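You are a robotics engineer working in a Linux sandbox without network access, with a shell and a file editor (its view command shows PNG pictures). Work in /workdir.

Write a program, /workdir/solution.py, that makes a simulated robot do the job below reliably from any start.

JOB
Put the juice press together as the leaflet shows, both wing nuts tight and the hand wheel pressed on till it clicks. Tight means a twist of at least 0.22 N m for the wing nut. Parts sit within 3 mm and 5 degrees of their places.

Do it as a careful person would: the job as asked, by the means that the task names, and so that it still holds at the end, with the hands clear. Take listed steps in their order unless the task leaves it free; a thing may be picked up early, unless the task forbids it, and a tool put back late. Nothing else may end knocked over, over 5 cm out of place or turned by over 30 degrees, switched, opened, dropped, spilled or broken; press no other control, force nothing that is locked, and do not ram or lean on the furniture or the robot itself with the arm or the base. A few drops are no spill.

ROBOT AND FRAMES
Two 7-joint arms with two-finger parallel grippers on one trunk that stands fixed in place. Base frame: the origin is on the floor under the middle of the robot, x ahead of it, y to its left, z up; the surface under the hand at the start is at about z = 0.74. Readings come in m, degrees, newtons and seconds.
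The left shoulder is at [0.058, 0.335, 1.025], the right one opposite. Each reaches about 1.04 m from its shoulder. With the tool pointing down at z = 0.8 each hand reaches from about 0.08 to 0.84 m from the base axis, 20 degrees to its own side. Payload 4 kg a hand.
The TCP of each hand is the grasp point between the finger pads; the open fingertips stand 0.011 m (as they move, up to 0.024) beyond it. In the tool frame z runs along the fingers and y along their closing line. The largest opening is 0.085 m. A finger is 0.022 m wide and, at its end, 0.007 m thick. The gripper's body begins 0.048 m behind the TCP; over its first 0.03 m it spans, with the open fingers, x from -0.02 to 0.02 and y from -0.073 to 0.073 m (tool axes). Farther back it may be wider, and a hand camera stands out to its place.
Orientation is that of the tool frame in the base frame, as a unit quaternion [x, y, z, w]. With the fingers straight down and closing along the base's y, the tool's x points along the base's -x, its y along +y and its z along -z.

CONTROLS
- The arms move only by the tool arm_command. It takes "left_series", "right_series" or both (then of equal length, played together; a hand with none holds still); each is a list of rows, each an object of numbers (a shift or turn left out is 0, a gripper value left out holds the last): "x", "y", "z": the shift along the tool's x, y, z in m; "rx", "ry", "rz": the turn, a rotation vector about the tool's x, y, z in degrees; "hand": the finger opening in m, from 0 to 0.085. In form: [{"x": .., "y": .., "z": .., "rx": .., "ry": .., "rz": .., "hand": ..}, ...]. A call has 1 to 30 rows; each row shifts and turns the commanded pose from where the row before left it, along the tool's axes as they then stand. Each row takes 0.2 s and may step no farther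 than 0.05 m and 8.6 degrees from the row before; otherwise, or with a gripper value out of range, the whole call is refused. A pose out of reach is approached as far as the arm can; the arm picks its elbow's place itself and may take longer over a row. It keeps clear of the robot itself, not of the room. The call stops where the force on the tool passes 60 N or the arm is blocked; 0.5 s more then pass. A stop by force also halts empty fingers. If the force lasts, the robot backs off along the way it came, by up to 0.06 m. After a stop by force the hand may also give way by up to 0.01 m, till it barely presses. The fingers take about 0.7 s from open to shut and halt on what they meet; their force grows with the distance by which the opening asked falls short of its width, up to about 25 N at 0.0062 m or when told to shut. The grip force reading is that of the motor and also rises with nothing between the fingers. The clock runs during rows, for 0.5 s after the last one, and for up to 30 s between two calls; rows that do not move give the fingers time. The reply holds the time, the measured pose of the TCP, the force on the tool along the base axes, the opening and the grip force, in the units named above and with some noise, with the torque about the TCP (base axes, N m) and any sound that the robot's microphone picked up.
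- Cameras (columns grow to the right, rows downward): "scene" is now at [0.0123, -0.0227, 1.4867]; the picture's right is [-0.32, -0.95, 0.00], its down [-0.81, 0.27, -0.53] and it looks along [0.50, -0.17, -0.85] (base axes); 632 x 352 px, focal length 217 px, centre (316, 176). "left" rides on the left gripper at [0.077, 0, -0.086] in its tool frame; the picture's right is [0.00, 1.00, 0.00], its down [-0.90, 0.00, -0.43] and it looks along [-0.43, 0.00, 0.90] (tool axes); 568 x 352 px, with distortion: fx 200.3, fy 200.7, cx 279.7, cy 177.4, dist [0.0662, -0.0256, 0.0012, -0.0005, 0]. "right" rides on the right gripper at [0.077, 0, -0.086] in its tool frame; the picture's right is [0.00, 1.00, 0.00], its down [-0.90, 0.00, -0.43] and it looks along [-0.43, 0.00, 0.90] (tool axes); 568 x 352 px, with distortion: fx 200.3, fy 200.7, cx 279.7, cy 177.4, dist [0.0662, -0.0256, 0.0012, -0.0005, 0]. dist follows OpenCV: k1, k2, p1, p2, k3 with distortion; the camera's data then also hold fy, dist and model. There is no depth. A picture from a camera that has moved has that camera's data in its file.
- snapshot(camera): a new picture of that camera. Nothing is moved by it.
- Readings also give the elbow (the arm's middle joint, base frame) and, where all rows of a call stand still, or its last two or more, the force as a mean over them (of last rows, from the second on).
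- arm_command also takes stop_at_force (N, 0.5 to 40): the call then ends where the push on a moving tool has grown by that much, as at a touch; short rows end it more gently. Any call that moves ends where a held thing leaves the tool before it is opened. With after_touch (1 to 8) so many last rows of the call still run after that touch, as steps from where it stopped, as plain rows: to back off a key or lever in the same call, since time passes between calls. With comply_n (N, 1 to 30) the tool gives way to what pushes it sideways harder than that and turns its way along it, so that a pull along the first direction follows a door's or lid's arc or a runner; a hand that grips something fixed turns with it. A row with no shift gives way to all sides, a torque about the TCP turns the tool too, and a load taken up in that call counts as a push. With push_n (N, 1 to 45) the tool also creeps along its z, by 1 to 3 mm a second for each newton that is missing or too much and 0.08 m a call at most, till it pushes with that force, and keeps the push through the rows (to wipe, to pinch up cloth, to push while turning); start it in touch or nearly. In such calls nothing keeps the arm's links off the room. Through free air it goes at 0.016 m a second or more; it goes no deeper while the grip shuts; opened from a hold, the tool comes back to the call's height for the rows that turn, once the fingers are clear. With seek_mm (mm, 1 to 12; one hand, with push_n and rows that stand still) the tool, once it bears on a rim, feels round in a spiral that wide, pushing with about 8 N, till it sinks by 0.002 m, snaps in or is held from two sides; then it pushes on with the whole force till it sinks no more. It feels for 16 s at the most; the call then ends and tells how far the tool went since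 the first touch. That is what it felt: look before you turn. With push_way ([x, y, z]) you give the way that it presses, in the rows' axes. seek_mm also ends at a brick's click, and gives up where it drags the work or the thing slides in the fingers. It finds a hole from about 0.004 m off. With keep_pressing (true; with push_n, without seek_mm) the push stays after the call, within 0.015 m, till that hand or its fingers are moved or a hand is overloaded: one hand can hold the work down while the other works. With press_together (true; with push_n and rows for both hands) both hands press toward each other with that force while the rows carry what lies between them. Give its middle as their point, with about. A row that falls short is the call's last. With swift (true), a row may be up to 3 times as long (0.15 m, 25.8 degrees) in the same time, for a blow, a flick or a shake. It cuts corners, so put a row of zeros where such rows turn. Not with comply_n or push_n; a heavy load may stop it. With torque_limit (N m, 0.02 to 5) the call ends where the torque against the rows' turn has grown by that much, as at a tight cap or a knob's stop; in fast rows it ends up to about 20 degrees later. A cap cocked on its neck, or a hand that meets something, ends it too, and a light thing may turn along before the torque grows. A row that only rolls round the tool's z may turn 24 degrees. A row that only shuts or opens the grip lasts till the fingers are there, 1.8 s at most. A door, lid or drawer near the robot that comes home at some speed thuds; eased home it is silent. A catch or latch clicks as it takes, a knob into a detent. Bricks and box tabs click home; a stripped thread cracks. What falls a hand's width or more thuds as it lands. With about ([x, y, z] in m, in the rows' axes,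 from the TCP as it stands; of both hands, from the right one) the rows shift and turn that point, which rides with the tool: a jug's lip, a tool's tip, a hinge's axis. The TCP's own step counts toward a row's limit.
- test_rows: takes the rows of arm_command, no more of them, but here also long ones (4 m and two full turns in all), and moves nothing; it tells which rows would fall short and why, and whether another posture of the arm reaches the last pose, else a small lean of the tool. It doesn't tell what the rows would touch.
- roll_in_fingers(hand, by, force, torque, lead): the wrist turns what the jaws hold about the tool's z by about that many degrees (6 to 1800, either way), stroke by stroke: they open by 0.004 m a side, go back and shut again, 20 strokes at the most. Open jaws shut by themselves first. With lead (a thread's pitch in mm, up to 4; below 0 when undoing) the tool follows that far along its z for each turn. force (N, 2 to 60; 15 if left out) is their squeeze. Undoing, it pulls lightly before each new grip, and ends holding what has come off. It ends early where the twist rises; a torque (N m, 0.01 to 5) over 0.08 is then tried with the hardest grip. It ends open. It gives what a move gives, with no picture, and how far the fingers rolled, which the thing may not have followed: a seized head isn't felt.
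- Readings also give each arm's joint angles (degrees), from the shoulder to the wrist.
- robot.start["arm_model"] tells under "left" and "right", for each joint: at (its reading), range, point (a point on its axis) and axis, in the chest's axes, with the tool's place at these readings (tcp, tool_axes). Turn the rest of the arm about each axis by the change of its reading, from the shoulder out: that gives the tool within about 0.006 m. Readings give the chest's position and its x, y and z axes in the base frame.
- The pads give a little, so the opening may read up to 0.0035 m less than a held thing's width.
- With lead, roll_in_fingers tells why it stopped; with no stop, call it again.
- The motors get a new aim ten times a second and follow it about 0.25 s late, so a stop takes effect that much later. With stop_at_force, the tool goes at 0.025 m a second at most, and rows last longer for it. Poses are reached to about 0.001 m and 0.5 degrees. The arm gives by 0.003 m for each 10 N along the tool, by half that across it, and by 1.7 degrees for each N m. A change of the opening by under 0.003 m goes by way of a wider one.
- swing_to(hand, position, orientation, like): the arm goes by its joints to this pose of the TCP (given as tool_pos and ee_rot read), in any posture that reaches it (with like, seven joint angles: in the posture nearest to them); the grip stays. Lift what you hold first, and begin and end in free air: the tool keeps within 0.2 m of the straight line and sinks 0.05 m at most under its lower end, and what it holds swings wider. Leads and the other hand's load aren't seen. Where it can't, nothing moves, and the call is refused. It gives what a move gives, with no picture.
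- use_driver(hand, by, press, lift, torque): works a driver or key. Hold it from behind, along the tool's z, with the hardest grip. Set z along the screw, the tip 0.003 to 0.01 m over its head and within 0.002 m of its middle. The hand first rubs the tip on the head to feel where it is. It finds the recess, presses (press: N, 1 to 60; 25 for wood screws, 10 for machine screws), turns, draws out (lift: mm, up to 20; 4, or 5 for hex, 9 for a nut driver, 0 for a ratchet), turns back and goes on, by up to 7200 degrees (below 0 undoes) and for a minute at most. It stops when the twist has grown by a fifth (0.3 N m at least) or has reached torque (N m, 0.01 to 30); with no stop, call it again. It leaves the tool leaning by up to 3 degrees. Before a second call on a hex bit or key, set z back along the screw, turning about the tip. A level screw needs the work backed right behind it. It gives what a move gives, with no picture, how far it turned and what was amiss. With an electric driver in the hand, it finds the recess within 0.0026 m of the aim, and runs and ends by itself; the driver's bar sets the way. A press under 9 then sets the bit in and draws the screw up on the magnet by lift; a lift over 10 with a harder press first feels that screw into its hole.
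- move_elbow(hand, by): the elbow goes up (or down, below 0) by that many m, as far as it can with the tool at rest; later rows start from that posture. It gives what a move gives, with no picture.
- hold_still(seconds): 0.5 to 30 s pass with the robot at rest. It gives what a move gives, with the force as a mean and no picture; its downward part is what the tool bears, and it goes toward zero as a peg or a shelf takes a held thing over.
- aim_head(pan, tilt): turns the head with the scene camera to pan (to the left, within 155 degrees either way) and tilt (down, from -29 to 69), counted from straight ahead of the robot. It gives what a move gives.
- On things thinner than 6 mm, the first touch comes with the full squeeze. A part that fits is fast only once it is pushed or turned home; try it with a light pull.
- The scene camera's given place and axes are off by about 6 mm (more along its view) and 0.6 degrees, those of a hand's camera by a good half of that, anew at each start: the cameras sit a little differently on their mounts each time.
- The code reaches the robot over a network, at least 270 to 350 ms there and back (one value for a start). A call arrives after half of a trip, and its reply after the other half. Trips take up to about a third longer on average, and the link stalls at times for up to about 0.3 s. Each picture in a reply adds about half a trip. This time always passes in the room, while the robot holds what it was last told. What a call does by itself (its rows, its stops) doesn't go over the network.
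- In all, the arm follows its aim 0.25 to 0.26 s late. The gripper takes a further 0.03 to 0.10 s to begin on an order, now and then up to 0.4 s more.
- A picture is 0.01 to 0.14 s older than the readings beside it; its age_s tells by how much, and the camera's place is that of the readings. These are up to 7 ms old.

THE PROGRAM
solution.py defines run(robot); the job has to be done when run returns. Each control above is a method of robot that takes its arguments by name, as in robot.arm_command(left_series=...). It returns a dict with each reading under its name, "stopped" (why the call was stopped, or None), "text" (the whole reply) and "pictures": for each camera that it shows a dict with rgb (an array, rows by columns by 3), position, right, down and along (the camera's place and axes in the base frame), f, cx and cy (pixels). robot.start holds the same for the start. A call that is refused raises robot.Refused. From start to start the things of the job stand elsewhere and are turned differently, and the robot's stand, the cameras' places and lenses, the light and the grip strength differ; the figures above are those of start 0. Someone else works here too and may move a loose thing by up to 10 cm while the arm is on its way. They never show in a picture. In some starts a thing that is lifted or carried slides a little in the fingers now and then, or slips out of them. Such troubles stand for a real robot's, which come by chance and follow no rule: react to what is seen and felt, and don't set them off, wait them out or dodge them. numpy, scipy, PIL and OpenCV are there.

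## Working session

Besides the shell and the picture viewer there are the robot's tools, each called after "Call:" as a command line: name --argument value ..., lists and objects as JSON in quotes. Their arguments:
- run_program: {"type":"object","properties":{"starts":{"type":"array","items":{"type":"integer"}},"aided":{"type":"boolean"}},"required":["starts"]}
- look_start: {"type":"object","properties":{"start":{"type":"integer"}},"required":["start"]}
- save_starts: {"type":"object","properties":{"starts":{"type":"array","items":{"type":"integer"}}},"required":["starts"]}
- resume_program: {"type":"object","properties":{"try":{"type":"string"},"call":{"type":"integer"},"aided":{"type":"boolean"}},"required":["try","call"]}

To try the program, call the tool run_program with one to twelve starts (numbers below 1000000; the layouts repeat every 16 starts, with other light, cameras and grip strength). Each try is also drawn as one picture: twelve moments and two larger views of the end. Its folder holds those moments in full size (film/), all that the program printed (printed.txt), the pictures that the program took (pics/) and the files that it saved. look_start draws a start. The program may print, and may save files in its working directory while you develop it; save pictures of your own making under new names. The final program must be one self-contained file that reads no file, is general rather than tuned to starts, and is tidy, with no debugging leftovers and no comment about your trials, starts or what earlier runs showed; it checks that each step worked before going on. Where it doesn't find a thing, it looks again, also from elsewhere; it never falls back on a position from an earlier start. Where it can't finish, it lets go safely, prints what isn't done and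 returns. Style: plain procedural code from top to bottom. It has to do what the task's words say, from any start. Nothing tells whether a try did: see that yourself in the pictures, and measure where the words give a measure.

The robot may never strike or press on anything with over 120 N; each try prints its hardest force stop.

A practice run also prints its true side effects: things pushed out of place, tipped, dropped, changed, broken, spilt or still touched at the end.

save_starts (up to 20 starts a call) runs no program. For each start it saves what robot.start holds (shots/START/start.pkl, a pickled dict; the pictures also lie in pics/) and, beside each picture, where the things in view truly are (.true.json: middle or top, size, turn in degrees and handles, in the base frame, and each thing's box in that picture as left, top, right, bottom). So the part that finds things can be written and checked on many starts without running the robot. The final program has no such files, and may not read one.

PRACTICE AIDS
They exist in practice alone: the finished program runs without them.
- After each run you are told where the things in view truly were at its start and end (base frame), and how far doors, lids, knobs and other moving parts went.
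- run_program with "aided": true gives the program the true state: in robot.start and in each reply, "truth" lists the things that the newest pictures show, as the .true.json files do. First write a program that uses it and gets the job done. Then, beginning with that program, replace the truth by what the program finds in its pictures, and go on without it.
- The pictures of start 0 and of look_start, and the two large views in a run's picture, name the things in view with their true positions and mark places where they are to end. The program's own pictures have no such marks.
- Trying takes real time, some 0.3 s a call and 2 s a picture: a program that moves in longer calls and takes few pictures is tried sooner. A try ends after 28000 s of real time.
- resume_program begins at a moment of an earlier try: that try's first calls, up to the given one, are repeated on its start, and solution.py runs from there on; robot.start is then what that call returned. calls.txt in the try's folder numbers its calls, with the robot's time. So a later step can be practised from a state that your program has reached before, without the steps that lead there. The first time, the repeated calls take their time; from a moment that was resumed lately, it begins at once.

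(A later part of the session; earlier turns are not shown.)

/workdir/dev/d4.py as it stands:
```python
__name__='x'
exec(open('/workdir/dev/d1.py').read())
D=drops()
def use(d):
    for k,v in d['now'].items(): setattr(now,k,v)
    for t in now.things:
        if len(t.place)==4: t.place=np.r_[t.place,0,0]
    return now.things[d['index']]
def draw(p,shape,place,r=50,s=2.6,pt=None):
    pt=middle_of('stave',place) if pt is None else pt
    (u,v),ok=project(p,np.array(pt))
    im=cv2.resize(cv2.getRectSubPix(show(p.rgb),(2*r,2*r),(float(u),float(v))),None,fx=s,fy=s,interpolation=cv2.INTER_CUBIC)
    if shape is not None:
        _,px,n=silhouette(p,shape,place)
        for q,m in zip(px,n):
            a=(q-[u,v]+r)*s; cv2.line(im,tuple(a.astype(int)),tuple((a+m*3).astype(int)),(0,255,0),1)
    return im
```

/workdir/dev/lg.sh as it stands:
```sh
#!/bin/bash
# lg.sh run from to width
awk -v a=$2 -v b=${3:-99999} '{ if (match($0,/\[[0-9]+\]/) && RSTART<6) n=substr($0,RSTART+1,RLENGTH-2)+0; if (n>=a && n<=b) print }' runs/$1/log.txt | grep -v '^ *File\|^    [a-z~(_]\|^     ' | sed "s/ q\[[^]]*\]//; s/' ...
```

Call:
run_program --starts '[19,22,23,36]'

```text
start 19: the program ran to its end; ended at 941 s after 431 calls; force stops 0; side effects: none; picture: runs/020_start19/film.png
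truly, at the start (base frame, m): drain plate middle [0.29, 0.117, 0.755], turned -132.0 degrees; juice strainer middle [0.451, 0.253, 0.757], turned -177.0 degrees; oak stave middle [0.576, 0.127, 0.802], turned -95.0 degrees; oak stave middle [0.573, 0.087, 0.802], turned -95.0 degrees; oak stave middle [0.57, 0.047, 0.802], turned -95.0 degrees; oak stave middle [0.567, 0.008, 0.802], turned -95.0 degrees; oak stave middle [0.563, -0.032, 0.802], turned -95.0 degrees; oak stave middle [0.56, -0.072, 0.802], turned -95.0 degrees; oak stave middle [0.646, 0.122, 0.802], turned -95.0 degrees; oak stave middle [0.643, 0.082, 0.802], turned -95.0 degrees; oak stave middle [0.64, 0.042, 0.802], turned -95.0 degrees; oak stave middle [0.636, 0.002, 0.802], turned -95.0 degrees; oak stave middle [0.633, -0.038, 0.802], turned -95.0 degrees; oak stave middle [0.63, -0.078, 0.802], turned -95.0 degrees; basket hoop middle [0.35, -0.36, 0.749], turned -87.0 degrees; press head middle [0.565, -0.476, 0.798], turned 66.0 degrees
truly, at the end (base frame, m): drain plate middle [0.469, -0.209, 0.783], turned 168.0 degrees; juice strainer middle [0.364, -0.21, 0.779], turned -172.0 degrees; oak stave middle [0.417, -0.241, 0.818], turned -60.0 degrees; oak stave middle [0.5, -0.264, 0.818], turned -150.0 degrees; oak stave middle [0.439, -0.263, 0.818], turned 150.0 degrees; oak stave middle [0.524, -0.241, 0.818], turned -120.0 degrees; oak stave middle [0.47, -0.271, 0.818], turned 0.0 degrees; oak stave middle [0.439, -0.156, 0.818], turned 30.0 degrees; oak stave middle [0.416, -0.179, 0.818], turned -120.0 degrees; oak stave middle [0.409, -0.21, 0.818], turned -90.0 degrees; oak stave middle [0.524, -0.178, 0.818], turned 120.0 degrees; oak stave middle [0.47, -0.147,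 0.818], turned 0.0 degrees; basket hoop middle [0.472, -0.208, 0.864], turned -88.0 degrees; press head middle [0.471, -0.209, 0.898], turned 90.0 degrees; wing nut middle [0.47, -0.098, 0.939], turned -54.0 degrees; wing nut middle [0.47, -0.322, 0.939], turned -18.0 degrees
The press is put together.

start 22: the program ran to its end; ended at 965 s after 438 calls; force stops 0; side effects: none; picture: runs/020_start22/film.png
truly, at the start (base frame, m): drain plate middle [0.62, 0.213, 0.755], turned -165.0 degrees; juice strainer middle [0.453, 0.129, 0.757], turned -174.0 degrees; oak stave middle [0.564, 0.037, 0.802], turned -83.0 degrees; oak stave middle [0.568, -0.002, 0.802], turned -83.0 degrees; oak stave middle [0.573, -0.042, 0.802], turned -83.0 degrees; oak stave middle [0.578, -0.082, 0.802], turned -83.0 degrees; oak stave middle [0.583, -0.122, 0.802], turned -83.0 degrees; oak stave middle [0.587, -0.161, 0.802], turned -83.0 degrees; oak stave middle [0.633, 0.046, 0.802], turned -83.0 degrees; oak stave middle [0.638, 0.006, 0.802], turned -83.0 degrees; oak stave middle [0.643, -0.034, 0.802], turned -83.0 degrees; oak stave middle [0.647, -0.074, 0.802], turned -83.0 degrees; oak stave middle [0.652, -0.113, 0.802], turned -83.0 degrees; oak stave middle [0.657, -0.153, 0.802], turned -83.0 degrees; basket hoop middle [0.389, -0.413, 0.749], turned -162.0 degrees; press head middle [0.491, -0.642, 0.798], turned 8.0 degrees
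truly, at the end (base frame, m): drain plate middle [0.521, -0.26, 0.783], turned 165.0 degrees; juice strainer middle [0.413, -0.259, 0.779], turned 138.0 degrees; oak stave middle [0.551, -0.313, 0.818], turned -150.0 degrees; oak stave middle [0.489, -0.313, 0.818], turned 150.0 degrees; oak stave middle [0.574, -0.291, 0.818], turned -120.0 degrees; oak stave middle [0.489, -0.206, 0.818], turned -150.0 degrees; oak stave middle [0.52, -0.322, 0.818], turned 0.0 degrees; oak stave middle [0.551, -0.206, 0.818], turned 150.0 degrees; oak stave middle [0.466, -0.229, 0.818], turned -120.0 degrees; oak stave middle [0.466, -0.29, 0.818], turned -60.0 degrees; oak stave middle [0.458, -0.26, 0.818], turned -90.0 degrees; oak stave middle [0.52, -0.198, 0.818], turned 0.0 degrees; basket hoop middle [0.52, -0.259, 0.864], turned -131.0 degrees; press head middle [0.52, -0.259, 0.898], turned 90.0 degrees; wing nut middle [0.52, -0.148, 0.939], turned 15.0 degrees; wing nut middle [0.52, -0.372, 0.939], turned -15.0 degrees
look_for strainer [75] t174 [0.4536 0.1297 0.757 ]
The press is put together.

start 23: the program ran to its end; ended at 937 s after 411 calls; force stops 0; side effects: none; picture: runs/020_start23/film.png
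truly, at the start (base frame, m): drain plate middle [0.329, 0.086, 0.755], turned 97.0 degrees; juice strainer middle [0.346, -0.102, 0.757], turned 177.0 degrees; oak stave middle [0.446, 0.168, 0.802], turned -90.0 degrees; oak stave middle [0.446, 0.128, 0.802], turned -90.0 degrees; oak stave middle [0.446, 0.088, 0.802], turned -90.0 degrees; oak stave middle [0.446, 0.048, 0.802], turned -90.0 degrees; oak stave middle [0.446, 0.008, 0.802], turned -90.0 degrees; oak stave middle [0.445, -0.032, 0.802], turned -90.0 degrees; oak stave middle [0.516, 0.168, 0.802], turned -90.0 degrees; oak stave middle [0.516, 0.128, 0.802], turned -90.0 degrees; oak stave middle [0.516, 0.088, 0.802], turned -90.0 degrees; oak stave middle [0.516, 0.048, 0.802], turned -90.0 degrees; oak stave middle [0.516, 0.008, 0.802], turned -90.0 degrees; oak stave middle [0.515, -0.032, 0.802], turned -90.0 degrees; basket hoop middle [0.375, -0.383, 0.749], turned -43.0 degrees; press head middle [0.565, -0.614, 0.798], turned 0.0 degrees
truly, at the end (base frame, m): drain plate middle [0.471, -0.211, 0.783], turned 52.0 degrees; juice strainer middle [0.363, -0.211, 0.779], turned 135.0 degrees; oak stave middle [0.502, -0.264, 0.818], turned -150.0 degrees; oak stave middle [0.439, -0.264, 0.818], turned 150.0 degrees; oak stave middle [0.524, -0.241, 0.818], turned -120.0 degrees; oak stave middle [0.532, -0.209, 0.818], turned -90.0 degrees; oak stave middle [0.439, -0.157, 0.818], turned -150.0 degrees; oak stave middle [0.417, -0.241, 0.818], turned -60.0 degrees; oak stave middle [0.524, -0.179, 0.818], turned 120.0 degrees; oak stave middle [0.417, -0.18, 0.818], turned -120.0 degrees; oak stave middle [0.408, -0.21, 0.818], turned -90.0 degrees; oak stave middle [0.47, -0.272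, 0.818], turned 0.0 degrees; basket hoop middle [0.472, -0.211, 0.864], turned -29.0 degrees; press head middle [0.47, -0.21, 0.898], turned 90.0 degrees; wing nut middle [0.47, -0.098, 0.939], turned -50.0 degrees; wing nut middle [0.47, -0.322, 0.939], turned 175.0 degrees
The press is put together.

start 36: the program ran to its end; ended at 910 s after 428 calls; force stops 0; side effects: none; picture: runs/020_start36/film.png
truly, at the start (base frame, m): drain plate middle [0.407, 0.215, 0.755], turned 27.0 degrees; juice strainer middle [0.444, -0.144, 0.757], turned 153.0 degrees; oak stave middle [0.525, 0.183, 0.802], turned -82.0 degrees; oak stave middle [0.531, 0.143, 0.802], turned -82.0 degrees; oak stave middle [0.537, 0.103, 0.802], turned -82.0 degrees; oak stave middle [0.543, 0.064, 0.802], turned -82.0 degrees; oak stave middle [0.548, 0.024, 0.802], turned -82.0 degrees; oak stave middle [0.554, -0.015, 0.802], turned -82.0 degrees; oak stave middle [0.594, 0.193, 0.802], turned -82.0 degrees; oak stave middle [0.6, 0.153, 0.802], turned -82.0 degrees; oak stave middle [0.606, 0.114, 0.802], turned -82.0 degrees; oak stave middle [0.612, 0.074, 0.802], turned -82.0 degrees; oak stave middle [0.618, 0.035, 0.802], turned -82.0 degrees; oak stave middle [0.624, -0.005, 0.802], turned -82.0 degrees; basket hoop middle [0.578, -0.643, 0.749], turned 116.0 degrees; press head middle [0.647, -0.342, 0.798], turned -63.0 degrees
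truly, at the end (base frame, m): drain plate middle [0.568, -0.21, 0.783], turned -19.0 degrees; juice strainer middle [0.463, -0.21, 0.779], turned 124.0 degrees; oak stave middle [0.508, -0.21, 0.818], turned -90.0 degrees; oak stave middle [0.632, -0.21, 0.818], turned -90.0 degrees; oak stave middle [0.601, -0.263, 0.818], turned -150.0 degrees; oak stave middle [0.539, -0.263, 0.818], turned 150.0 degrees; oak stave middle [0.623, -0.241, 0.818], turned -120.0 degrees; oak stave middle [0.57, -0.272, 0.818], turned 0.0 degrees; oak stave middle [0.539, -0.156, 0.818], turned 30.0 degrees; oak stave middle [0.601, -0.156, 0.818], turned -30.0 degrees; oak stave middle [0.517, -0.178, 0.818], turned -120.0 degrees; oak stave middle [0.623, -0.179, 0.818], turned 120.0 degrees; oak stave middle [0.516, -0.241, 0.818], turned -60.0 degrees; oak stave middle [0.57, -0.147, 0.818], turned 0.0 degrees; basket hoop middle [0.57, -0.209, 0.864], turned 175.0 degrees; press head middle [0.569, -0.209, 0.898], turned 90.0 degrees
The press is put together.
```

View /workdir/runs/020_start19/film.png

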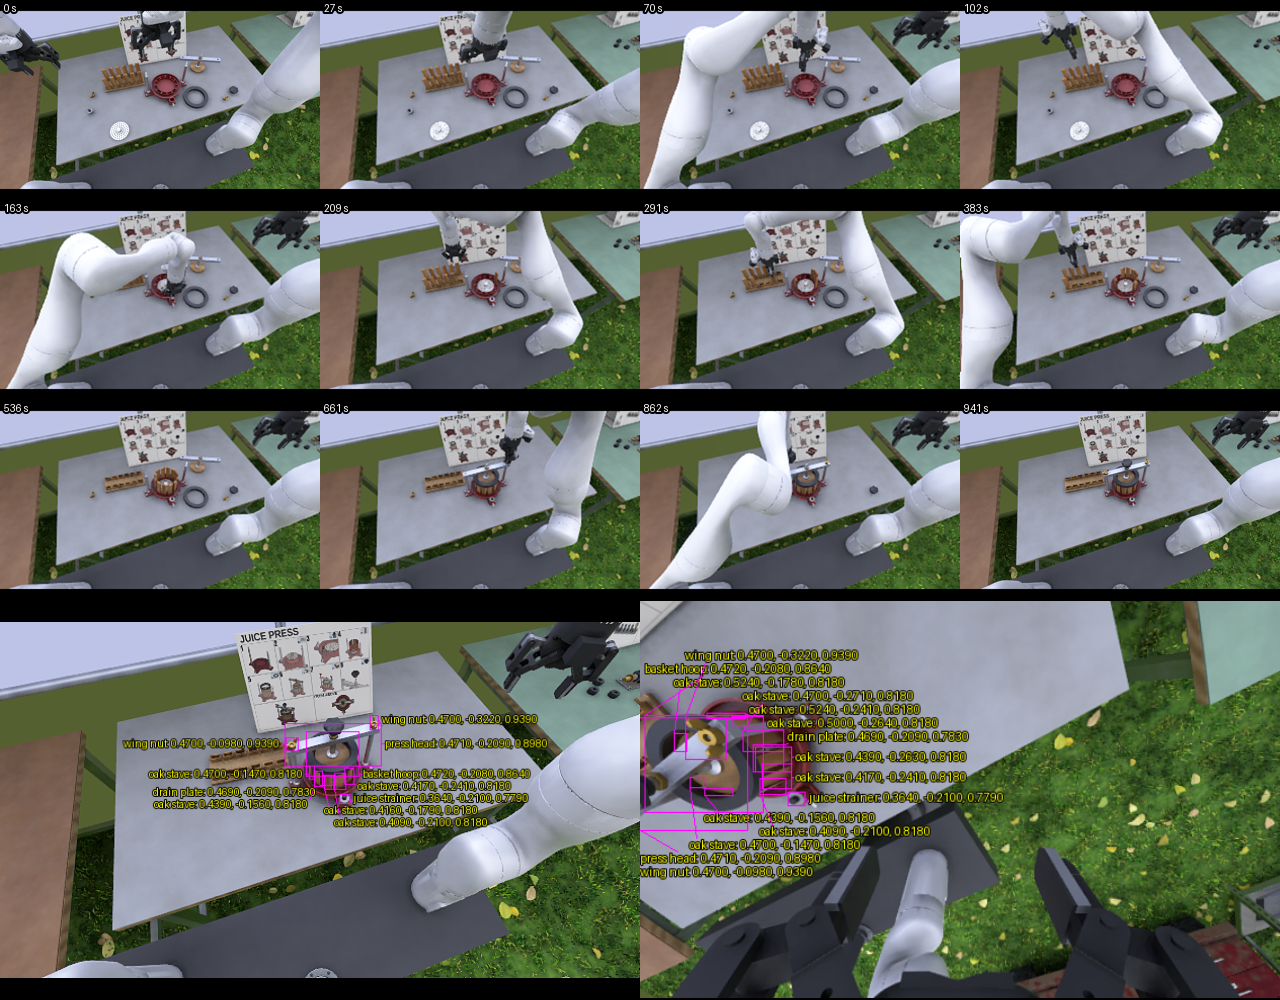

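```bash
cd /workdir; cat src/*.py > clean_020.py; ls runs/020_start19 | head -30; for s in 19 22 23 36; do echo == $s; cat runs/020_start$s/printed.txt | tr '\n' ';' | cut -c1-1200; echo; grep -n 'heard\|STOP\|stopped' runs/020_start$s/log.txt | cut -c1-160 | grep -i heard; done; sed -n 1,60p dev/hook_log.py
```

```text
calls.txt
film
film.png
log.txt
pics
printed.txt
solution.py
state_112.pkl
state_124.pkl
state_137.pkl
state_151.pkl
state_163.pkl
state_176.pkl
state_188.pkl
state_205.pkl
state_219.pkl
state_231.pkl
state_244.pkl
state_258.pkl
state_270.pkl
state_344.pkl
state_413.pkl
state_50.pkl
state_63.pkl
state_78.pkl
state_95.pkl
== 19
The press is put together.;

== 22
look_for strainer [75] t174 [0.4536 0.1297 0.757 ];The press is put together.;

== 23
The press is put together.;

== 36
The press is put together.;


# ======== dev logging
np.set_printoptions(precision=4,suppress=True,linewidth=190)
import pickle, time as _time
_print=print
def log(*a):
    with open('log.txt','a') as f: _print(*a,file=f)
def print(*a):
    log(*a)
    if not str(a[0]).startswith('=='): _print(*a)
class _Spy:
    def __init__(s,r): s.r=r; s.start=r.start; s.Refused=r.Refused; s.n=0; s.truth={}; s.shots=[]
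    def __getattr__(s,name):
        def call(**kw):
            s.count=s.__dict__.get('count',0)+1
            if s.count>globals().get('CAP',850): raise SystemError('call cap')
            r=getattr(s.r,name)(**kw); s.n+=1
            if name=='snapshot':
                s.last_truth=r.get('truth',[]); log(f'  [{s.n}] pic',kw['camera'])
                if globals().get('TRUTH_HOOK'): TRUTH_HOOK(s.last_truth)
                return r
            if name=='test_rows': return r
            h=kw.get('hand') or ('left' if 'left_series' in kw else 'right' if 'right_series' in kw else now.out or 'right')
            known=('the left tool went','the right tool went','stopped in row','time','left_','right_','chest','head pan','left joints','right joints')
            extra=[l[:150] for l in r['text'].split('\n') if not l.startswith(known)]
            R=Rotation.from_quat(r[h+'_ee_rot']).as_matrix(); p=np.array(r[h+'_tool_pos'])*1000
            y=(bearing(R[:,1])-90)%360; l=np.degrees(np.arctan2(-R[2,0],-R[2,2])); sd=np.degrees(np.arcsin(R[2,1]))
            import sys
            who=[]; f=sys._getframe(1)
            while f and len(who)<2:
                if f.f_code.co_name not in ('play','follow','shift'): who.append(f.f_code.co_name)
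                f=f.f_back
            opts={k:v for k,v in kw.items() if not k.endswith('series') and k not in('hand','position','orientation','like')}
            log(f"  [{s.n}] t{r['time']:.1f} {who[1][:9]}>{who[0][:9]} {h[0]} {p[0]:.1f} {p[1]:.1f} {p[2]:.1f} y{y:.1f} l{l:.1f} s{sd:.1f} F{r[h+'_wrist_force']} T{r[h+'_wrist_torque']} w{r[h+'_gripper_width']*1000:.1f} q{np.round(r[h+'_joint angles']).astype(int).tolist()}".replace(', ',','),opts or '',(r['stopped'] or '').split('; the commanded')[0].replace('the force on the tool changed by as much as was asked','TOUCH').replace('stopped in row','row').replace(' (left hand)','').replace(' (right hand)','')[:200],extra or '')
            return r
        return call
```

```bash
cd /workdir && for s in 19 22 23 36; do echo == $s; grep -n "snap\|thud\|pop\|crack\|click\|left the tool" runs/020_start$s/log.txt | sed 's/ q\[[^]]*\]//' | cut -c1-260; done; dev/lg.sh 020_start22 64 92 220 | grep -v ' pic \|view>\|go>' | head -40
```

```text
== 19
522:  [428] t934.1 g>lower r 471.4 -209.2 975.4 y194.8 l0.0 s0.3 F[-0.8,-2.3,1.1] T[-0.19,-0.1,-0.11] w51.3 {'stop_at_force': 10} row 1: TOUCH ['heard: snap']
== 22
537:  [435] t958.0 g>lower r 520.3 -258.7 975.3 y195.0 l8.2 s0.4 F[-3.3,-0.8,0.9] T[-0.21,-0.02,-0.01] w51.2 {'stop_at_force': 10} row 1: TOUCH ['heard: snap']
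== 23
504:  [408] t930.0 g>lower r 470.4 -210.5 974.5 y195.1 l-0.2 s-0.6 F[-0.3,0.5,-0.6] T[0.05,0.03,0.03] w51.1 {'stop_at_force': 10} row 1: TOUCH ['heard: snap']
== 36
519:  [425] t903.1 g>lower r 568.9 -208.8 975.0 y195.1 l-0.0 s-0.1 F[-3.0,0.1,1.1] T[-0.06,0.04,0.0] w51.2 {'stop_at_force': 10} row 1: TOUCH ['heard: snap']
 [65] t148.3 move_part>let_go l 516.4 -255.6 829.8 y135.1 l-16.0 s-0.0 F[0.6,0.4,0.6] w41.7 
== [65] t148 strainer [-0.107 0. 0. ]
 # plan strainer right cost 0.56 span 0.014 from [0.4536 0.1299 2.7691 0.74 0. 0. ] to [ 0.4136 -0.2589 0.0079 0.762 0. 0. ] pick [ 0.4536 0.1299 0.7865 227.7691 0. ] put [ 0.4136 -0.2589 0.8085 180.0079 0. ]
 # find ('strainer', 0.85, array([0.4536, 0.1297, 2.7376, 0.74 , 0. , 0. ]))
 [69] t164.5 pick_up>set_finge r 453.9 129.4 845.3 y227.6 l0.1 s0.2 F[-0.8,0.4,0.8] w31.8 
 [70] t167.0 pick_up>reach_dow r 453.5 129.2 803.8 y227.6 l0.1 s0.3 F[0.1,0.0,0.2] w31.8 {sf: 5} 
 [71] t168.1 lower>centre r 452.9 130.9 803.9 y227.6 l0.1 s0.2 F[-0.1,-0.2,0.2] w31.8 {sf: 5} 
 [72] t169.7 g>lower r 452.9 130.5 786.4 y227.6 l0.2 s0.3 F[0.2,-0.1,-0.1] w31.8 {sf: 4} 
 # lower gap -0.1 off [-0.1 0.4]
 [73] t171.1 pick_up>set_finge r 452.8 130.5 786.6 y227.6 l0.1 s0.2 F[-0.3,1.5,0.7] w0.1 
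 [75] t173.7 pick_up>let_go r 453.1 129.4 810.4 y227.6 l0.1 s0.2 F[-0.5,-0.1,-0.4] w31.7 
look_for strainer [75] t174 [0.4536 0.1297 0.757 ]
 # find_fallen ('strainer', 0.74, array([ 0.4286, 0.0511, 54.3667, 0.74 , 0. , 0. ]), array([0.4286, 0.0511, 0.757 ]))
```

Call:
run_program --starts '[24,28,30,31,59,16,33,41]'

```text
start 24: the program ran to its end; ended at 914 s after 413 calls; force stops 0; side effects: none; picture: runs/021_start24/film.png
truly, at the start (base frame, m): drain plate middle [0.328, -0.13, 0.755], turned 36.0 degrees; juice strainer middle [0.369, 0.114, 0.757], turned 19.0 degrees; oak stave middle [0.444, 0.19, 0.802], turned -89.0 degrees; oak stave middle [0.445, 0.15, 0.802], turned -89.0 degrees; oak stave middle [0.445, 0.11, 0.802], turned -89.0 degrees; oak stave middle [0.446, 0.07, 0.802], turned -89.0 degrees; oak stave middle [0.447, 0.03, 0.802], turned -89.0 degrees; oak stave middle [0.448, -0.01, 0.802], turned -89.0 degrees; oak stave middle [0.514, 0.191, 0.802], turned -89.0 degrees; oak stave middle [0.515, 0.151, 0.802], turned -89.0 degrees; oak stave middle [0.515, 0.111, 0.802], turned -89.0 degrees; oak stave middle [0.516, 0.071, 0.802], turned -89.0 degrees; oak stave middle [0.517, 0.031, 0.802], turned -89.0 degrees; oak stave middle [0.518, -0.009, 0.802], turned -89.0 degrees; basket hoop middle [0.321, -0.505, 0.749], turned 81.0 degrees; press head middle [0.582, -0.501, 0.798], turned 84.0 degrees
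truly, at the end (base frame, m): drain plate middle [0.47, -0.21, 0.783], turned 6.0 degrees; juice strainer middle [0.364, -0.21, 0.779], turned 67.0 degrees; oak stave middle [0.501, -0.264, 0.818], turned -150.0 degrees; oak stave middle [0.439, -0.264, 0.818], turned 150.0 degrees; oak stave middle [0.523, -0.241, 0.818], turned -120.0 degrees; oak stave middle [0.416, -0.241, 0.818], turned -60.0 degrees; oak stave middle [0.408, -0.209, 0.818], turned -90.0 degrees; oak stave middle [0.47, -0.147, 0.818], turned 180.0 degrees; oak stave middle [0.439, -0.156, 0.818], turned -150.0 degrees; oak stave middle [0.532, -0.209, 0.818], turned -90.0 degrees; oak stave middle [0.524, -0.179, 0.818], turned 120.0 degrees; oak stave middle [0.416, -0.179, 0.818], turned -120.0 degrees; oak stave middle [0.47, -0.271, 0.818], turned 0.0 degrees; basket hoop middle [0.469, -0.21, 0.864], turned -175.0 degrees; press head middle [0.469, -0.211, 0.898], turned -90.0 degrees; wing nut middle [0.47, -0.098, 0.939], turned -159.0 degrees
The press is put together.

start 28: the program ran to its end; ended at 1030 s after 461 calls; force stops 0; side effects: none; picture: runs/021_start28/film.png
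truly, at the start (base frame, m): drain plate middle [0.287, 0.222, 0.755], turned -117.0 degrees; juice strainer middle [0.292, -0.121, 0.757], turned 13.0 degrees; oak stave middle [0.44, 0.184, 0.802], turned -102.0 degrees; oak stave middle [0.431, 0.145, 0.802], turned -102.0 degrees; oak stave middle [0.423, 0.106, 0.802], turned -102.0 degrees; oak stave middle [0.414, 0.067, 0.802], turned -102.0 degrees; oak stave middle [0.406, 0.028, 0.802], turned -102.0 degrees; oak stave middle [0.397, -0.011, 0.802], turned -102.0 degrees; oak stave middle [0.508, 0.17, 0.802], turned -102.0 degrees; oak stave middle [0.5, 0.13, 0.802], turned -102.0 degrees; oak stave middle [0.491, 0.091, 0.802], turned -102.0 degrees; oak stave middle [0.483, 0.052, 0.802], turned -102.0 degrees; oak stave middle [0.474, 0.013, 0.802], turned -102.0 degrees; oak stave middle [0.466, -0.026, 0.802], turned -102.0 degrees; basket hoop middle [0.305, -0.366, 0.749], turned -126.0 degrees; press head middle [0.508, -0.525, 0.798], turned -95.0 degrees
truly, at the end (base frame, m): drain plate middle [0.472, -0.209, 0.783], turned -160.0 degrees; juice strainer middle [0.363, -0.21, 0.779], turned -34.0 degrees; oak stave middle [0.502, -0.263, 0.818], turned -150.0 degrees; oak stave middle [0.439, -0.264, 0.818], turned 150.0 degrees; oak stave middle [0.524, -0.241, 0.818], turned -120.0 degrees; oak stave middle [0.416, -0.241, 0.818], turned -60.0 degrees; oak stave middle [0.408, -0.21, 0.818], turned -90.0 degrees; oak stave middle [0.439, -0.157, 0.818], turned -150.0 degrees; oak stave middle [0.416, -0.179, 0.818], turned -120.0 degrees; oak stave middle [0.471, -0.272, 0.818], turned 0.0 degrees; oak stave middle [0.47, -0.149, 0.818], turned 1.0 degrees; basket hoop middle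 [0.469, -0.212, 0.864], turned -82.0 degrees; press head middle [0.471, -0.21, 0.898], turned 90.0 degrees; wing nut middle [0.47, -0.098, 0.939], turned 7.0 degrees; wing nut middle [0.47, -0.322, 0.939], turned 169.0 degrees; hand wheel middle [0.471, -0.21, 0.96], turned -134.0 degrees
look_for drain plate [52] t120 [0.2871 0.2219 0.755 ]
The press is put together.

start 30: the program ran to its end; ended at 1017 s after 440 calls; force stops 0; side effects: none; picture: runs/021_start30/film.png
truly, at the start (base frame, m): drain plate middle [0.359, 0.036, 0.755], turned -79.0 degrees; juice strainer middle [0.318, -0.172, 0.757], turned -175.0 degrees; oak stave middle [0.462, 0.239, 0.802], turned -87.0 degrees; oak stave middle [0.464, 0.199, 0.802], turned -87.0 degrees; oak stave middle [0.467, 0.159, 0.802], turned -87.0 degrees; oak stave middle [0.469, 0.119, 0.802], turned -87.0 degrees; oak stave middle [0.471, 0.079, 0.802], turned -87.0 degrees; oak stave middle [0.473, 0.039, 0.802], turned -87.0 degrees; oak stave middle [0.532, 0.243, 0.802], turned -87.0 degrees; oak stave middle [0.534, 0.203, 0.802], turned -87.0 degrees; oak stave middle [0.537, 0.163, 0.802], turned -87.0 degrees; oak stave middle [0.539, 0.123, 0.802], turned -87.0 degrees; oak stave middle [0.541, 0.083, 0.802], turned -87.0 degrees; oak stave middle [0.543, 0.043, 0.802], turned -87.0 degrees; basket hoop middle [0.371, -0.429, 0.749], turned 123.0 degrees; press head middle [0.597, -0.364, 0.798], turned -83.0 degrees
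truly, at the end (base frame, m): drain plate middle [0.47, -0.21, 0.783], turned -121.0 degrees; juice strainer middle [0.363, -0.211, 0.779], turned -114.0 degrees; oak stave middle [0.439, -0.157, 0.818], turned 30.0 degrees; oak stave middle [0.524, -0.179, 0.818], turned 120.0 degrees; oak stave middle [0.502, -0.264, 0.818], turned -150.0 degrees; oak stave middle [0.439, -0.264, 0.818], turned 150.0 degrees; oak stave middle [0.524, -0.241, 0.818], turned -120.0 degrees; oak stave middle [0.417, -0.241, 0.818], turned -60.0 degrees; oak stave middle [0.47, -0.148, 0.818], turned -180.0 degrees; oak stave middle [0.502, -0.156, 0.818], turned -30.0 degrees; oak stave middle [0.416, -0.179, 0.818], turned -120.0 degrees; oak stave middle [0.532, -0.21, 0.818], turned -90.0 degrees; oak stave middle [0.408, -0.21, 0.818], turned -90.0 degrees; oak stave middle [0.47, -0.272, 0.818], turned 0.0 degrees; basket hoop middle [0.471, -0.21, 0.864], turned -173.0 degrees; press head middle [0.471, -0.21, 0.898], turned 90.0 degrees
The press is put together.

start 31: the program ran to its end; ended at 369 s after 158 calls; force stops 0; side effects: none; picture: runs/021_start31/film.png
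truly, at the start (base frame, m): drain plate middle [0.34, 0.135, 0.755], turned -122.0 degrees; juice strainer middle [0.353, -0.197, 0.757], turned -64.0 degrees; oak stave middle [0.477, 0.182, 0.802], turned -58.0 degrees; oak stave middle [0.498, 0.148, 0.802], turned -58.0 degrees; oak stave middle [0.52, 0.114, 0.802], turned -58.0 degrees; oak stave middle [0.541, 0.08, 0.802], turned -58.0 degrees; oak stave middle [0.562, 0.046, 0.802], turned -58.0 degrees; oak stave middle [0.583, 0.012, 0.802], turned -58.0 degrees; oak stave middle [0.537, 0.219, 0.802], turned -58.0 degrees; oak stave middle [0.558, 0.185, 0.802], turned -58.0 degrees; oak stave middle [0.579, 0.151, 0.802], turned -58.0 degrees; oak stave middle [0.6, 0.117, 0.802], turned -58.0 degrees; oak stave middle [0.621, 0.083, 0.802], turned -58.0 degrees; oak stave middle [0.643, 0.049, 0.802], turned -58.0 degrees; basket hoop middle [0.351, -0.36, 0.749], turned 161.0 degrees; press head middle [0.656, -0.527, 0.798], turned 142.0 degrees
truly, at the end (base frame, m): drain plate middle [0.471, -0.16, 0.783], turned -120.0 degrees; juice strainer middle [0.364, -0.16, 0.779], turned -124.0 degrees; oak stave middle [0.477, 0.182, 0.802], turned -58.0 degrees; oak stave middle [0.498, 0.148, 0.802], turned -58.0 degrees; oak stave middle [0.52, 0.114, 0.802], turned -58.0 degrees; oak stave middle [0.541, 0.08, 0.802], turned -58.0 degrees; oak stave middle [0.562, 0.046, 0.802], turned -58.0 degrees; oak stave middle [0.583, 0.012, 0.802], turned -58.0 degrees; oak stave middle [0.47, -0.222, 0.818], turned -180.0 degrees; oak stave middle [0.527, -0.033, 0.752], turned 130.0 degrees; oak stave middle [0.579, 0.151, 0.802], turned -58.0 degrees; oak stave middle [0.6, 0.117, 0.802], turned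 -58.0 degrees; oak stave middle [0.621, 0.084, 0.802], turned -58.0 degrees; oak stave middle [0.643, 0.05, 0.802], turned -58.0 degrees; basket hoop middle [0.351, -0.36, 0.749], turned 161.0 degrees; press head middle [0.656, -0.527, 0.798], turned 142.0 degrees
look_for drain plate [60] t135 [0.3415 0.1349 0.755 ]
look_for stave [139] t301 [ 0.4971 -0.0989  0.76  ]
Stopped: no hand can get at the stave. Not fitted: stave, stave, stave, stave, stave, stave, stave, stave, stave, stave, stave, hoop, press head, wing nut, wing nut, hand wheel

start 59: the program ran to its end; ended at 1075 s after 476 calls; force stops 0; side effects: none; picture: runs/021_start59/film.png
truly, at the start (base frame, m): drain plate middle [0.398, -0.132, 0.755], turned -29.0 degrees; juice strainer middle [0.297, 0.002, 0.757], turned -63.0 degrees; oak stave middle [0.474, 0.199, 0.802], turned -91.0 degrees; oak stave middle [0.472, 0.159, 0.802], turned -91.0 degrees; oak stave middle [0.471, 0.119, 0.802], turned -91.0 degrees; oak stave middle [0.47, 0.079, 0.802], turned -91.0 degrees; oak stave middle [0.469, 0.039, 0.802], turned -91.0 degrees; oak stave middle [0.468, -0.001, 0.802], turned -91.0 degrees; oak stave middle [0.543, 0.197, 0.802], turned -91.0 degrees; oak stave middle [0.542, 0.157, 0.802], turned -91.0 degrees; oak stave middle [0.541, 0.117, 0.802], turned -91.0 degrees; oak stave middle [0.54, 0.077, 0.802], turned -91.0 degrees; oak stave middle [0.539, 0.037, 0.802], turned -91.0 degrees; oak stave middle [0.538, -0.003, 0.802], turned -91.0 degrees; basket hoop middle [0.326, -0.43, 0.749], turned 104.0 degrees; press head middle [0.593, -0.425, 0.798], turned 97.0 degrees
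truly, at the end (base frame, m): drain plate middle [0.471, -0.209, 0.783], turned -46.0 degrees; juice strainer middle [0.362, -0.209, 0.779], turned -108.0 degrees; oak stave middle [0.439, -0.156, 0.818], turned -150.0 degrees; oak stave middle [0.5, -0.263, 0.818], turned -150.0 degrees; oak stave middle [0.439, -0.263, 0.818], turned 150.0 degrees; oak stave middle [0.523, -0.241, 0.818], turned -120.0 degrees; oak stave middle [0.532, -0.21, 0.818], turned -90.0 degrees; oak stave middle [0.501, -0.156, 0.818], turned 150.0 degrees; oak stave middle [0.471, -0.148, 0.818], turned 180.0 degrees; oak stave middle [0.417, -0.179, 0.818], turned -120.0 degrees; oak stave middle [0.416, -0.241, 0.818], turned -60.0 degrees; oak stave middle [0.523, -0.179, 0.818], turned 120.0 degrees; oak stave middle [0.408, -0.21, 0.818], turned -90.0 degrees; oak stave middle [0.47, -0.271, 0.818], turned 0.0 degrees; basket hoop middle [0.47, -0.208, 0.864], turned -143.0 degrees; press head middle [0.47, -0.209, 0.898], turned -90.0 degrees
look_for drain plate [72] t160 [ 0.3978 -0.1306  0.755 ]
The press is put together.

start 16: the program ran to its end; ended at 161 s after 71 calls; force stops 0; side effects: none; picture: runs/021_start16/film.png
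truly, at the start (base frame, m): drain plate middle [0.311, 0.102, 0.755], turned 132.0 degrees; juice strainer middle [0.473, 0.278, 0.757], turned 44.0 degrees; oak stave middle [0.464, 0.09, 0.802], turned -62.0 degrees; oak stave middle [0.482, 0.055, 0.802], turned -62.0 degrees; oak stave middle [0.501, 0.02, 0.802], turned -62.0 degrees; oak stave middle [0.52, -0.016, 0.802], turned -62.0 degrees; oak stave middle [0.539, -0.051, 0.802], turned -62.0 degrees; oak stave middle [0.558, -0.086, 0.802], turned -62.0 degrees; oak stave middle [0.525, 0.123, 0.802], turned -62.0 degrees; oak stave middle [0.544, 0.088, 0.802], turned -62.0 degrees; oak stave middle [0.563, 0.052, 0.802], turned -62.0 degrees; oak stave middle [0.582, 0.017, 0.802], turned -62.0 degrees; oak stave middle [0.601, -0.018, 0.802], turned -62.0 degrees; oak stave middle [0.619, -0.053, 0.802], turned -62.0 degrees; basket hoop middle [0.311, -0.398, 0.749], turned 9.0 degrees; press head middle [0.536, -0.463, 0.798], turned 61.0 degrees
truly, at the end (base frame, m): drain plate middle [0.311, 0.102, 0.755], turned 132.0 degrees; juice strainer middle [0.473, 0.278, 0.757], turned 44.0 degrees; oak stave middle [0.464, 0.09, 0.802], turned -62.0 degrees; oak stave middle [0.482, 0.055, 0.802], turned -62.0 degrees; oak stave middle [0.501, 0.02, 0.802], turned -62.0 degrees; oak stave middle [0.52, -0.016, 0.802], turned -62.0 degrees; oak stave middle [0.539, -0.051, 0.802], turned -62.0 degrees; oak stave middle [0.558, -0.086, 0.802], turned -62.0 degrees; oak stave middle [0.525, 0.123, 0.802], turned -62.0 degrees; oak stave middle [0.544, 0.088, 0.802], turned -62.0 degrees; oak stave middle [0.563, 0.052, 0.802], turned -62.0 degrees; oak stave middle [0.582, 0.017, 0.802],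 turned -62.0 degrees; oak stave middle [0.601, -0.018, 0.802], turned -62.0 degrees; oak stave middle [0.619, -0.053, 0.802], turned -62.0 degrees; basket hoop middle [0.311, -0.398, 0.749], turned 9.0 degrees; press head middle [0.536, -0.463, 0.798], turned 61.0 degrees
Stopped: the drain plate is not to be seen. Not fitted: drain plate, strainer, stave, stave, stave, stave, stave, stave, stave, stave, stave, stave, stave, stave, hoop, press head, wing nut, wing nut, hand wheel

start 33: the program ran to its end; ended at 985 s after 439 calls; force stops 0; side effects: none; picture: runs/021_start33/film.png
truly, at the start (base frame, m): drain plate middle [0.382, 0.157, 0.755], turned 49.0 degrees; juice strainer middle [0.463, 0.284, 0.757], turned 99.0 degrees; oak stave middle [0.571, 0.238, 0.802], turned -72.0 degrees; oak stave middle [0.583, 0.2, 0.802], turned -72.0 degrees; oak stave middle [0.595, 0.162, 0.802], turned -72.0 degrees; oak stave middle [0.607, 0.124, 0.802], turned -72.0 degrees; oak stave middle [0.62, 0.086, 0.802], turned -72.0 degrees; oak stave middle [0.632, 0.047, 0.802], turned -72.0 degrees; oak stave middle [0.637, 0.259, 0.802], turned -72.0 degrees; oak stave middle [0.65, 0.221, 0.802], turned -72.0 degrees; oak stave middle [0.662, 0.183, 0.802], turned -72.0 degrees; oak stave middle [0.674, 0.145, 0.802], turned -72.0 degrees; oak stave middle [0.686, 0.107, 0.802], turned -72.0 degrees; oak stave middle [0.699, 0.069, 0.802], turned -72.0 degrees; basket hoop middle [0.406, -0.276, 0.749], turned -8.0 degrees; press head middle [0.642, -0.483, 0.798], turned -138.0 degrees
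truly, at the end (base frame, m): drain plate middle [0.521, -0.11, 0.783], turned 36.0 degrees; juice strainer middle [0.414, -0.109, 0.779], turned 96.0 degrees; oak stave middle [0.52, -0.048, 0.818], turned 180.0 degrees; oak stave middle [0.466, -0.078, 0.818], turned -120.0 degrees; oak stave middle [0.458, -0.11, 0.818], turned -90.0 degrees; oak stave middle [0.574, -0.141, 0.818], turned 60.0 degrees; oak stave middle [0.489, -0.164, 0.818], turned -30.0 degrees; oak stave middle [0.551, -0.164, 0.818], turned -150.0 degrees; oak stave middle [0.52, -0.172, 0.818], turned 180.0 degrees; oak stave middle [0.489, -0.057, 0.818], turned 30.0 degrees; oak stave middle [0.466, -0.14, 0.818], turned -60.0 degrees; basket hoop middle [0.519, -0.111, 0.864], turned 5.0 degrees; press head middle [0.52, -0.111, 0.898], turned -90.0 degrees; wing nut middle [0.52, 0.002, 0.939], turned 29.0 degrees; wing nut middle [0.52, -0.222, 0.939], turned -1.0 degrees; hand wheel middle [0.52, -0.111, 0.96], turned 61.0 degrees
look_for strainer [68] t160 [0.4623 0.2832 0.757 ]
The press is put together.

start 41: the program ran to its end; ended at 1076 s after 467 calls; force stops 0; side effects: none; picture: runs/021_start41/film.png
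truly, at the start (base frame, m): drain plate middle [0.352, 0.107, 0.755], turned 139.0 degrees; juice strainer middle [0.491, 0.323, 0.757], turned 164.0 degrees; oak stave middle [0.489, 0.245, 0.802], turned -87.0 degrees; oak stave middle [0.491, 0.205, 0.802], turned -87.0 degrees; oak stave middle [0.494, 0.165, 0.802], turned -87.0 degrees; oak stave middle [0.496, 0.125, 0.802], turned -87.0 degrees; oak stave middle [0.498, 0.085, 0.802], turned -87.0 degrees; oak stave middle [0.5, 0.045, 0.802], turned -87.0 degrees; oak stave middle [0.559, 0.249, 0.802], turned -87.0 degrees; oak stave middle [0.561, 0.209, 0.802], turned -87.0 degrees; oak stave middle [0.563, 0.169, 0.802], turned -87.0 degrees; oak stave middle [0.566, 0.129, 0.802], turned -87.0 degrees; oak stave middle [0.568, 0.089, 0.802], turned -87.0 degrees; oak stave middle [0.57, 0.049, 0.802], turned -87.0 degrees; basket hoop middle [0.367, -0.394, 0.749], turned -94.0 degrees; press head middle [0.561, -0.526, 0.798], turned -80.0 degrees
truly, at the end (base frame, m): drain plate middle [0.519, -0.159, 0.783], turned 93.0 degrees; juice strainer middle [0.414, -0.16, 0.779], turned 134.0 degrees; oak stave middle [0.52, -0.097, 0.818], turned -180.0 degrees; oak stave middle [0.466, -0.129, 0.818], turned -120.0 degrees; oak stave middle [0.551, -0.214, 0.818], turned -150.0 degrees; oak stave middle [0.489, -0.214, 0.818], turned 150.0 degrees; oak stave middle [0.573, -0.191, 0.818], turned -120.0 degrees; oak stave middle [0.52, -0.222, 0.818], turned 0.0 degrees; oak stave middle [0.489, -0.106, 0.818], turned 30.0 degrees; oak stave middle [0.458, -0.16, 0.818], turned -90.0 degrees; oak stave middle [0.466, -0.191, 0.818], turned -60.0 degrees; oak stave middle [0.582, -0.16, 0.818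], turned -90.0 degrees; basket hoop middle [0.52, -0.159, 0.864], turned -20.0 degrees; press head middle [0.52, -0.16, 0.898], turned -90.0 degrees; wing nut middle [0.52, -0.048, 0.939], turned 32.0 degrees; wing nut middle [0.52, -0.272, 0.939], turned 1.0 degrees
look_for press head [251] t584 [ 0.6234 -0.298   0.76  ]
The press is put together.
```

```bash
cd /workdir; for s in 24 28 30 31 59 33 41; do echo == $s; grep -n "snap\|thud\|pop\|crack\|click\|left the tool" runs/021_start$s/log.txt | sed 's/ q\[[^]]*\]//; s/T\[[^]]*\]//' | cut -c1-220; done; echo; grep '#' runs/021_start16/log.txt | cut -c1-220; echo; dev/lg.sh 021_start31 128 170 220 | grep -v ' pic \|view>\|go>' | head -40; cat dev/f2.py; cat dev/d6.py | head -40
```

```text
== 24
501:  [410] t907.7 g>lower r 468.7 -211.0 974.2 y194.8 l-0.2 s0.0 F[-0.2,0.9,-0.3]  w51.2 {'stop_at_force': 10} row 1: TOUCH ['heard: snap']
== 28
563:  [458] t1023.4 g>lower r 471.3 -209.9 975.5 y194.6 l-0.2 s-0.3 F[3.3,-1.5,0.6]  w51.2 {'stop_at_force': 10} row 1: TOUCH ['heard: snap']
== 30
538:  [434] t1003.9 g>lower r 472.9 -209.7 974.9 y194.8 l-0.0 s-0.1 F[0.3,-0.2,0.0]  w51.0 {'stop_at_force': 10} row 1: TOUCH ['heard: snap']
== 31
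175:  [139] t300.7 go>travel l 496.5 -99.0 904.8 y125.5 l7.9 s-0.1 F[0.8,0.0,-0.2]  w0.0  row 19: the held thing left the tool 
== 59
574:  [473] t1069.0 g>lower r 468.5 -208.9 975.3 y194.8 l-0.1 s0.0 F[0.1,0.0,0.3]  w51.1 {'stop_at_force': 10} row 1: TOUCH ['heard: snap']
== 33
534:  [436] t977.4 g>lower r 519.0 -111.5 976.1 y209.9 l-0.1 s0.4 F[-0.7,0.4,0.9]  w51.2 {'stop_at_force': 10} row 1: TOUCH ['heard: snap']
== 41
330:  [251] t584.4 go>travel r 623.3 -297.5 978.0 y167.5 l0.0 s-0.2 F[-0.7,1.1,0.4]  w0.0  row 14: the held thing left the tool ['heard: thud']
573:  [464] t1069.5 g>lower r 518.7 -160.3 976.2 y194.9 l0.1 s-0.0 F[0.1,0.0,0.2]  w51.8 {'stop_at_force': 10} row 1: TOUCH ['heard: snap']

   # calibrate ({'right': array([ 0.0012,  0.0012, -0.0036, -0.3704,  0.1838,  0.289 , -0.0006,  0.0003]), 'left': array([-0.0003, -0.0025,  0.0123, -0.0876,  0.1548,  0.0126,  0.0006, -0.0003])}, array([ 0.4712, -0.2598
   # find ('hoop', 0.78, array([ 0.3126, -0.3968,  0.3051,  0.74  ,  0.    ,  0.    ]))
   # find ('press head', 0.54, array([ 0.5369, -0.4627, 61.1668,  0.74  ,  0.    ,  0.    ]))
   # find ('drain plate', 0.1, array([ 0.7488, -0.2177,  5.1493,  0.74  ,  0.    ,  0.    ]))
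   # find ('drain plate', 0.1, array([ 0.7448, -0.2222, -9.1971,  0.74  ,  0.    ,  0.    ]))

 [128] t282.4 pick_up>reach_dow l 559.8 185.7 883.1 y211.6 l8.1 s-0.1 F[-1.5,-0.1,0.1] w32.1 {sf: 5} 
 [129] t284.4 g>lower l 561.5 185.1 868.8 y211.5 l8.1 s-0.0 F[-0.6,0.0,0.4] w32.1 {sf: 4} row 1: TOUCH 
 # lower gap 10.4 off [ 1.7 -0.6]
 [130] t285.4 pick_up>reach_dow l 560.7 185.1 875.3 y211.6 l8.0 s-0.1 F[0.9,-0.3,-1.2] w32.1 
 [131] t286.8 lower>centre l 561.0 183.3 883.3 y211.5 l8.0 s-0.1 F[-1.5,1.0,-0.6] w32.1 {sf: 5} 
 [132] t288.6 g>lower l 561.2 183.3 869.7 y211.5 l8.1 s-0.1 F[0.1,-0.4,0.7] w32.1 {sf: 4} row 1: TOUCH 
 # lower gap 11.3 off [-0.2 0.1]
 [133] t289.7 pick_up>reach_dow l 561.1 183.3 875.3 y211.6 l8.0 s-0.1 F[0.2,0.4,-0.3] w32.1 
 [134] t290.9 lower>centre l 558.6 189.3 883.7 y211.6 l8.0 s-0.1 F[-0.1,0.6,-0.1] w32.1 {sf: 5} 
 [135] t292.0 lower>centre l 558.0 187.4 883.2 y211.6 l8.1 s-0.1 F[0.4,0.2,0.6] w32.1 {sf: 5} 
 [136] t293.8 g>lower l 558.1 187.7 857.4 y211.6 l8.1 s-0.1 F[0.0,0.8,0.5] w32.1 {sf: 4} 
 # lower gap -1.0 off [-0.1 -0.6]
 [137] t295.1 pick_up>set_finge l 558.2 187.7 857.7 y212.1 l8.1 s-0.1 F[0.2,-0.1,-0.7] w23.9 
 [138] t296.2 move_part>pick_up l 559.1 188.3 877.5 y212.1 l8.0 s-0.1 F[-0.2,0.1,-0.1] w23.9 
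look_for stave [139] t301 [ 0.4971 -0.0989 0.76 ]
 # find_fallen ('stave', 0.66, array([ 0.4906, -0.0667, 113.7729, 0.7604, 93.0285, 29.3824]), array([ 0.5279, -0.034 , 0.7539]))
 # find_fallen ('stave', 0.66, array([ 0.4908, -0.0656, 145.4727, 0.7582, 93.7135, -24.2363]), array([ 0.5283, -0.0331, 0.7523]))
 # found [ 0.4908 -0.0656 145.4727 0.7582 93.7135 -24.2363]
 # plan None
Stopped: no hand can get at the stave. Not fitted: stave, stave, stave, stave, stave, stave, stave, stave, stave, stave, stave, hoop, press head, wing nut, wing nut, hand wheel
# offline look_for test: python dev/f2.py run statecall kind x y [n pictures]
exec(open('/workdir/dev/lab.py').read())
def runpics(run):
    fs=[f for f in sorted(glob.glob(f'runs/{run}/pics/*.png')) if 'scene' not in f and '/000_' not in f]
    ns=[int(m) for m in re.findall(r'\[(\d+)\] pic',open(f'runs/{run}/log.txt').read())]
    return fs,ns
def state(run,call): vars(now).update(pickle.load(open(f'runs/{run}/state_{call}.pkl','rb')))
if __name__=='__main__':
  for run,call,idx,pt in (('018_start25',148,(0.4891,0.2462),(0.4004,0.3994)),('018_start17',325,(0.6019,-0.0067),(0.5003,0.1504)),('018_start20',239,None,(0.4502,-0.0514))):
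    fs,ns=runpics(run); print(run,len(fs),len(ns)); state(run,call)
    P=[loadpic(f) for f,n in zip(fs,ns) if n>call][:4]
    th=[t for t in now.things if t.kind=='stave' and (tip_of(t.place) if idx is None else np.linalg.norm(t.place[:2]-idx)<0.002)][0]
    if not P: continue
    t0=time.time(); s,p=find_fallen('stave',P,others_than(th),np.array(pt),0.25,[th.place]); print(s,p,time.time()-t0)
exec(open('/workdir/dev/d4.py').read())
Fd=pickle.load(open('/tmp/fallen.pkl','rb'))
for i,p in Fd.items():
    if p is None: continue
    d=D[i]; th=use(d); now.things=[t for t in now.things if t.place[0]<1.5]; now.failed=[]
    th.place=p if tip_of(p)>3 else standing(p,*p[2:4]); t0=time.time()
    if not tip_of(th.place): continue
    w=righting(th)
    print(i,th.kind,'tip %.0f'%tip_of(p),'NONE' if w is None else f'{w.hand} cost {w.cost:.1f} span {w.grip.span} pinch {w.grip.pinch} pick {w.pick.round(2)} put {resting_pose(w,w.pick).round(2)} room {clearance(w.pick,hand_balls(w.grip.opening),w.rows)} low {w.pick[2]+lowest_finger(w.grip.span,w.pick[4])-TABLE:.4f} ov {overlap(w,w.pick):.3f}','%.1fs'%(time.time()-t0))
```

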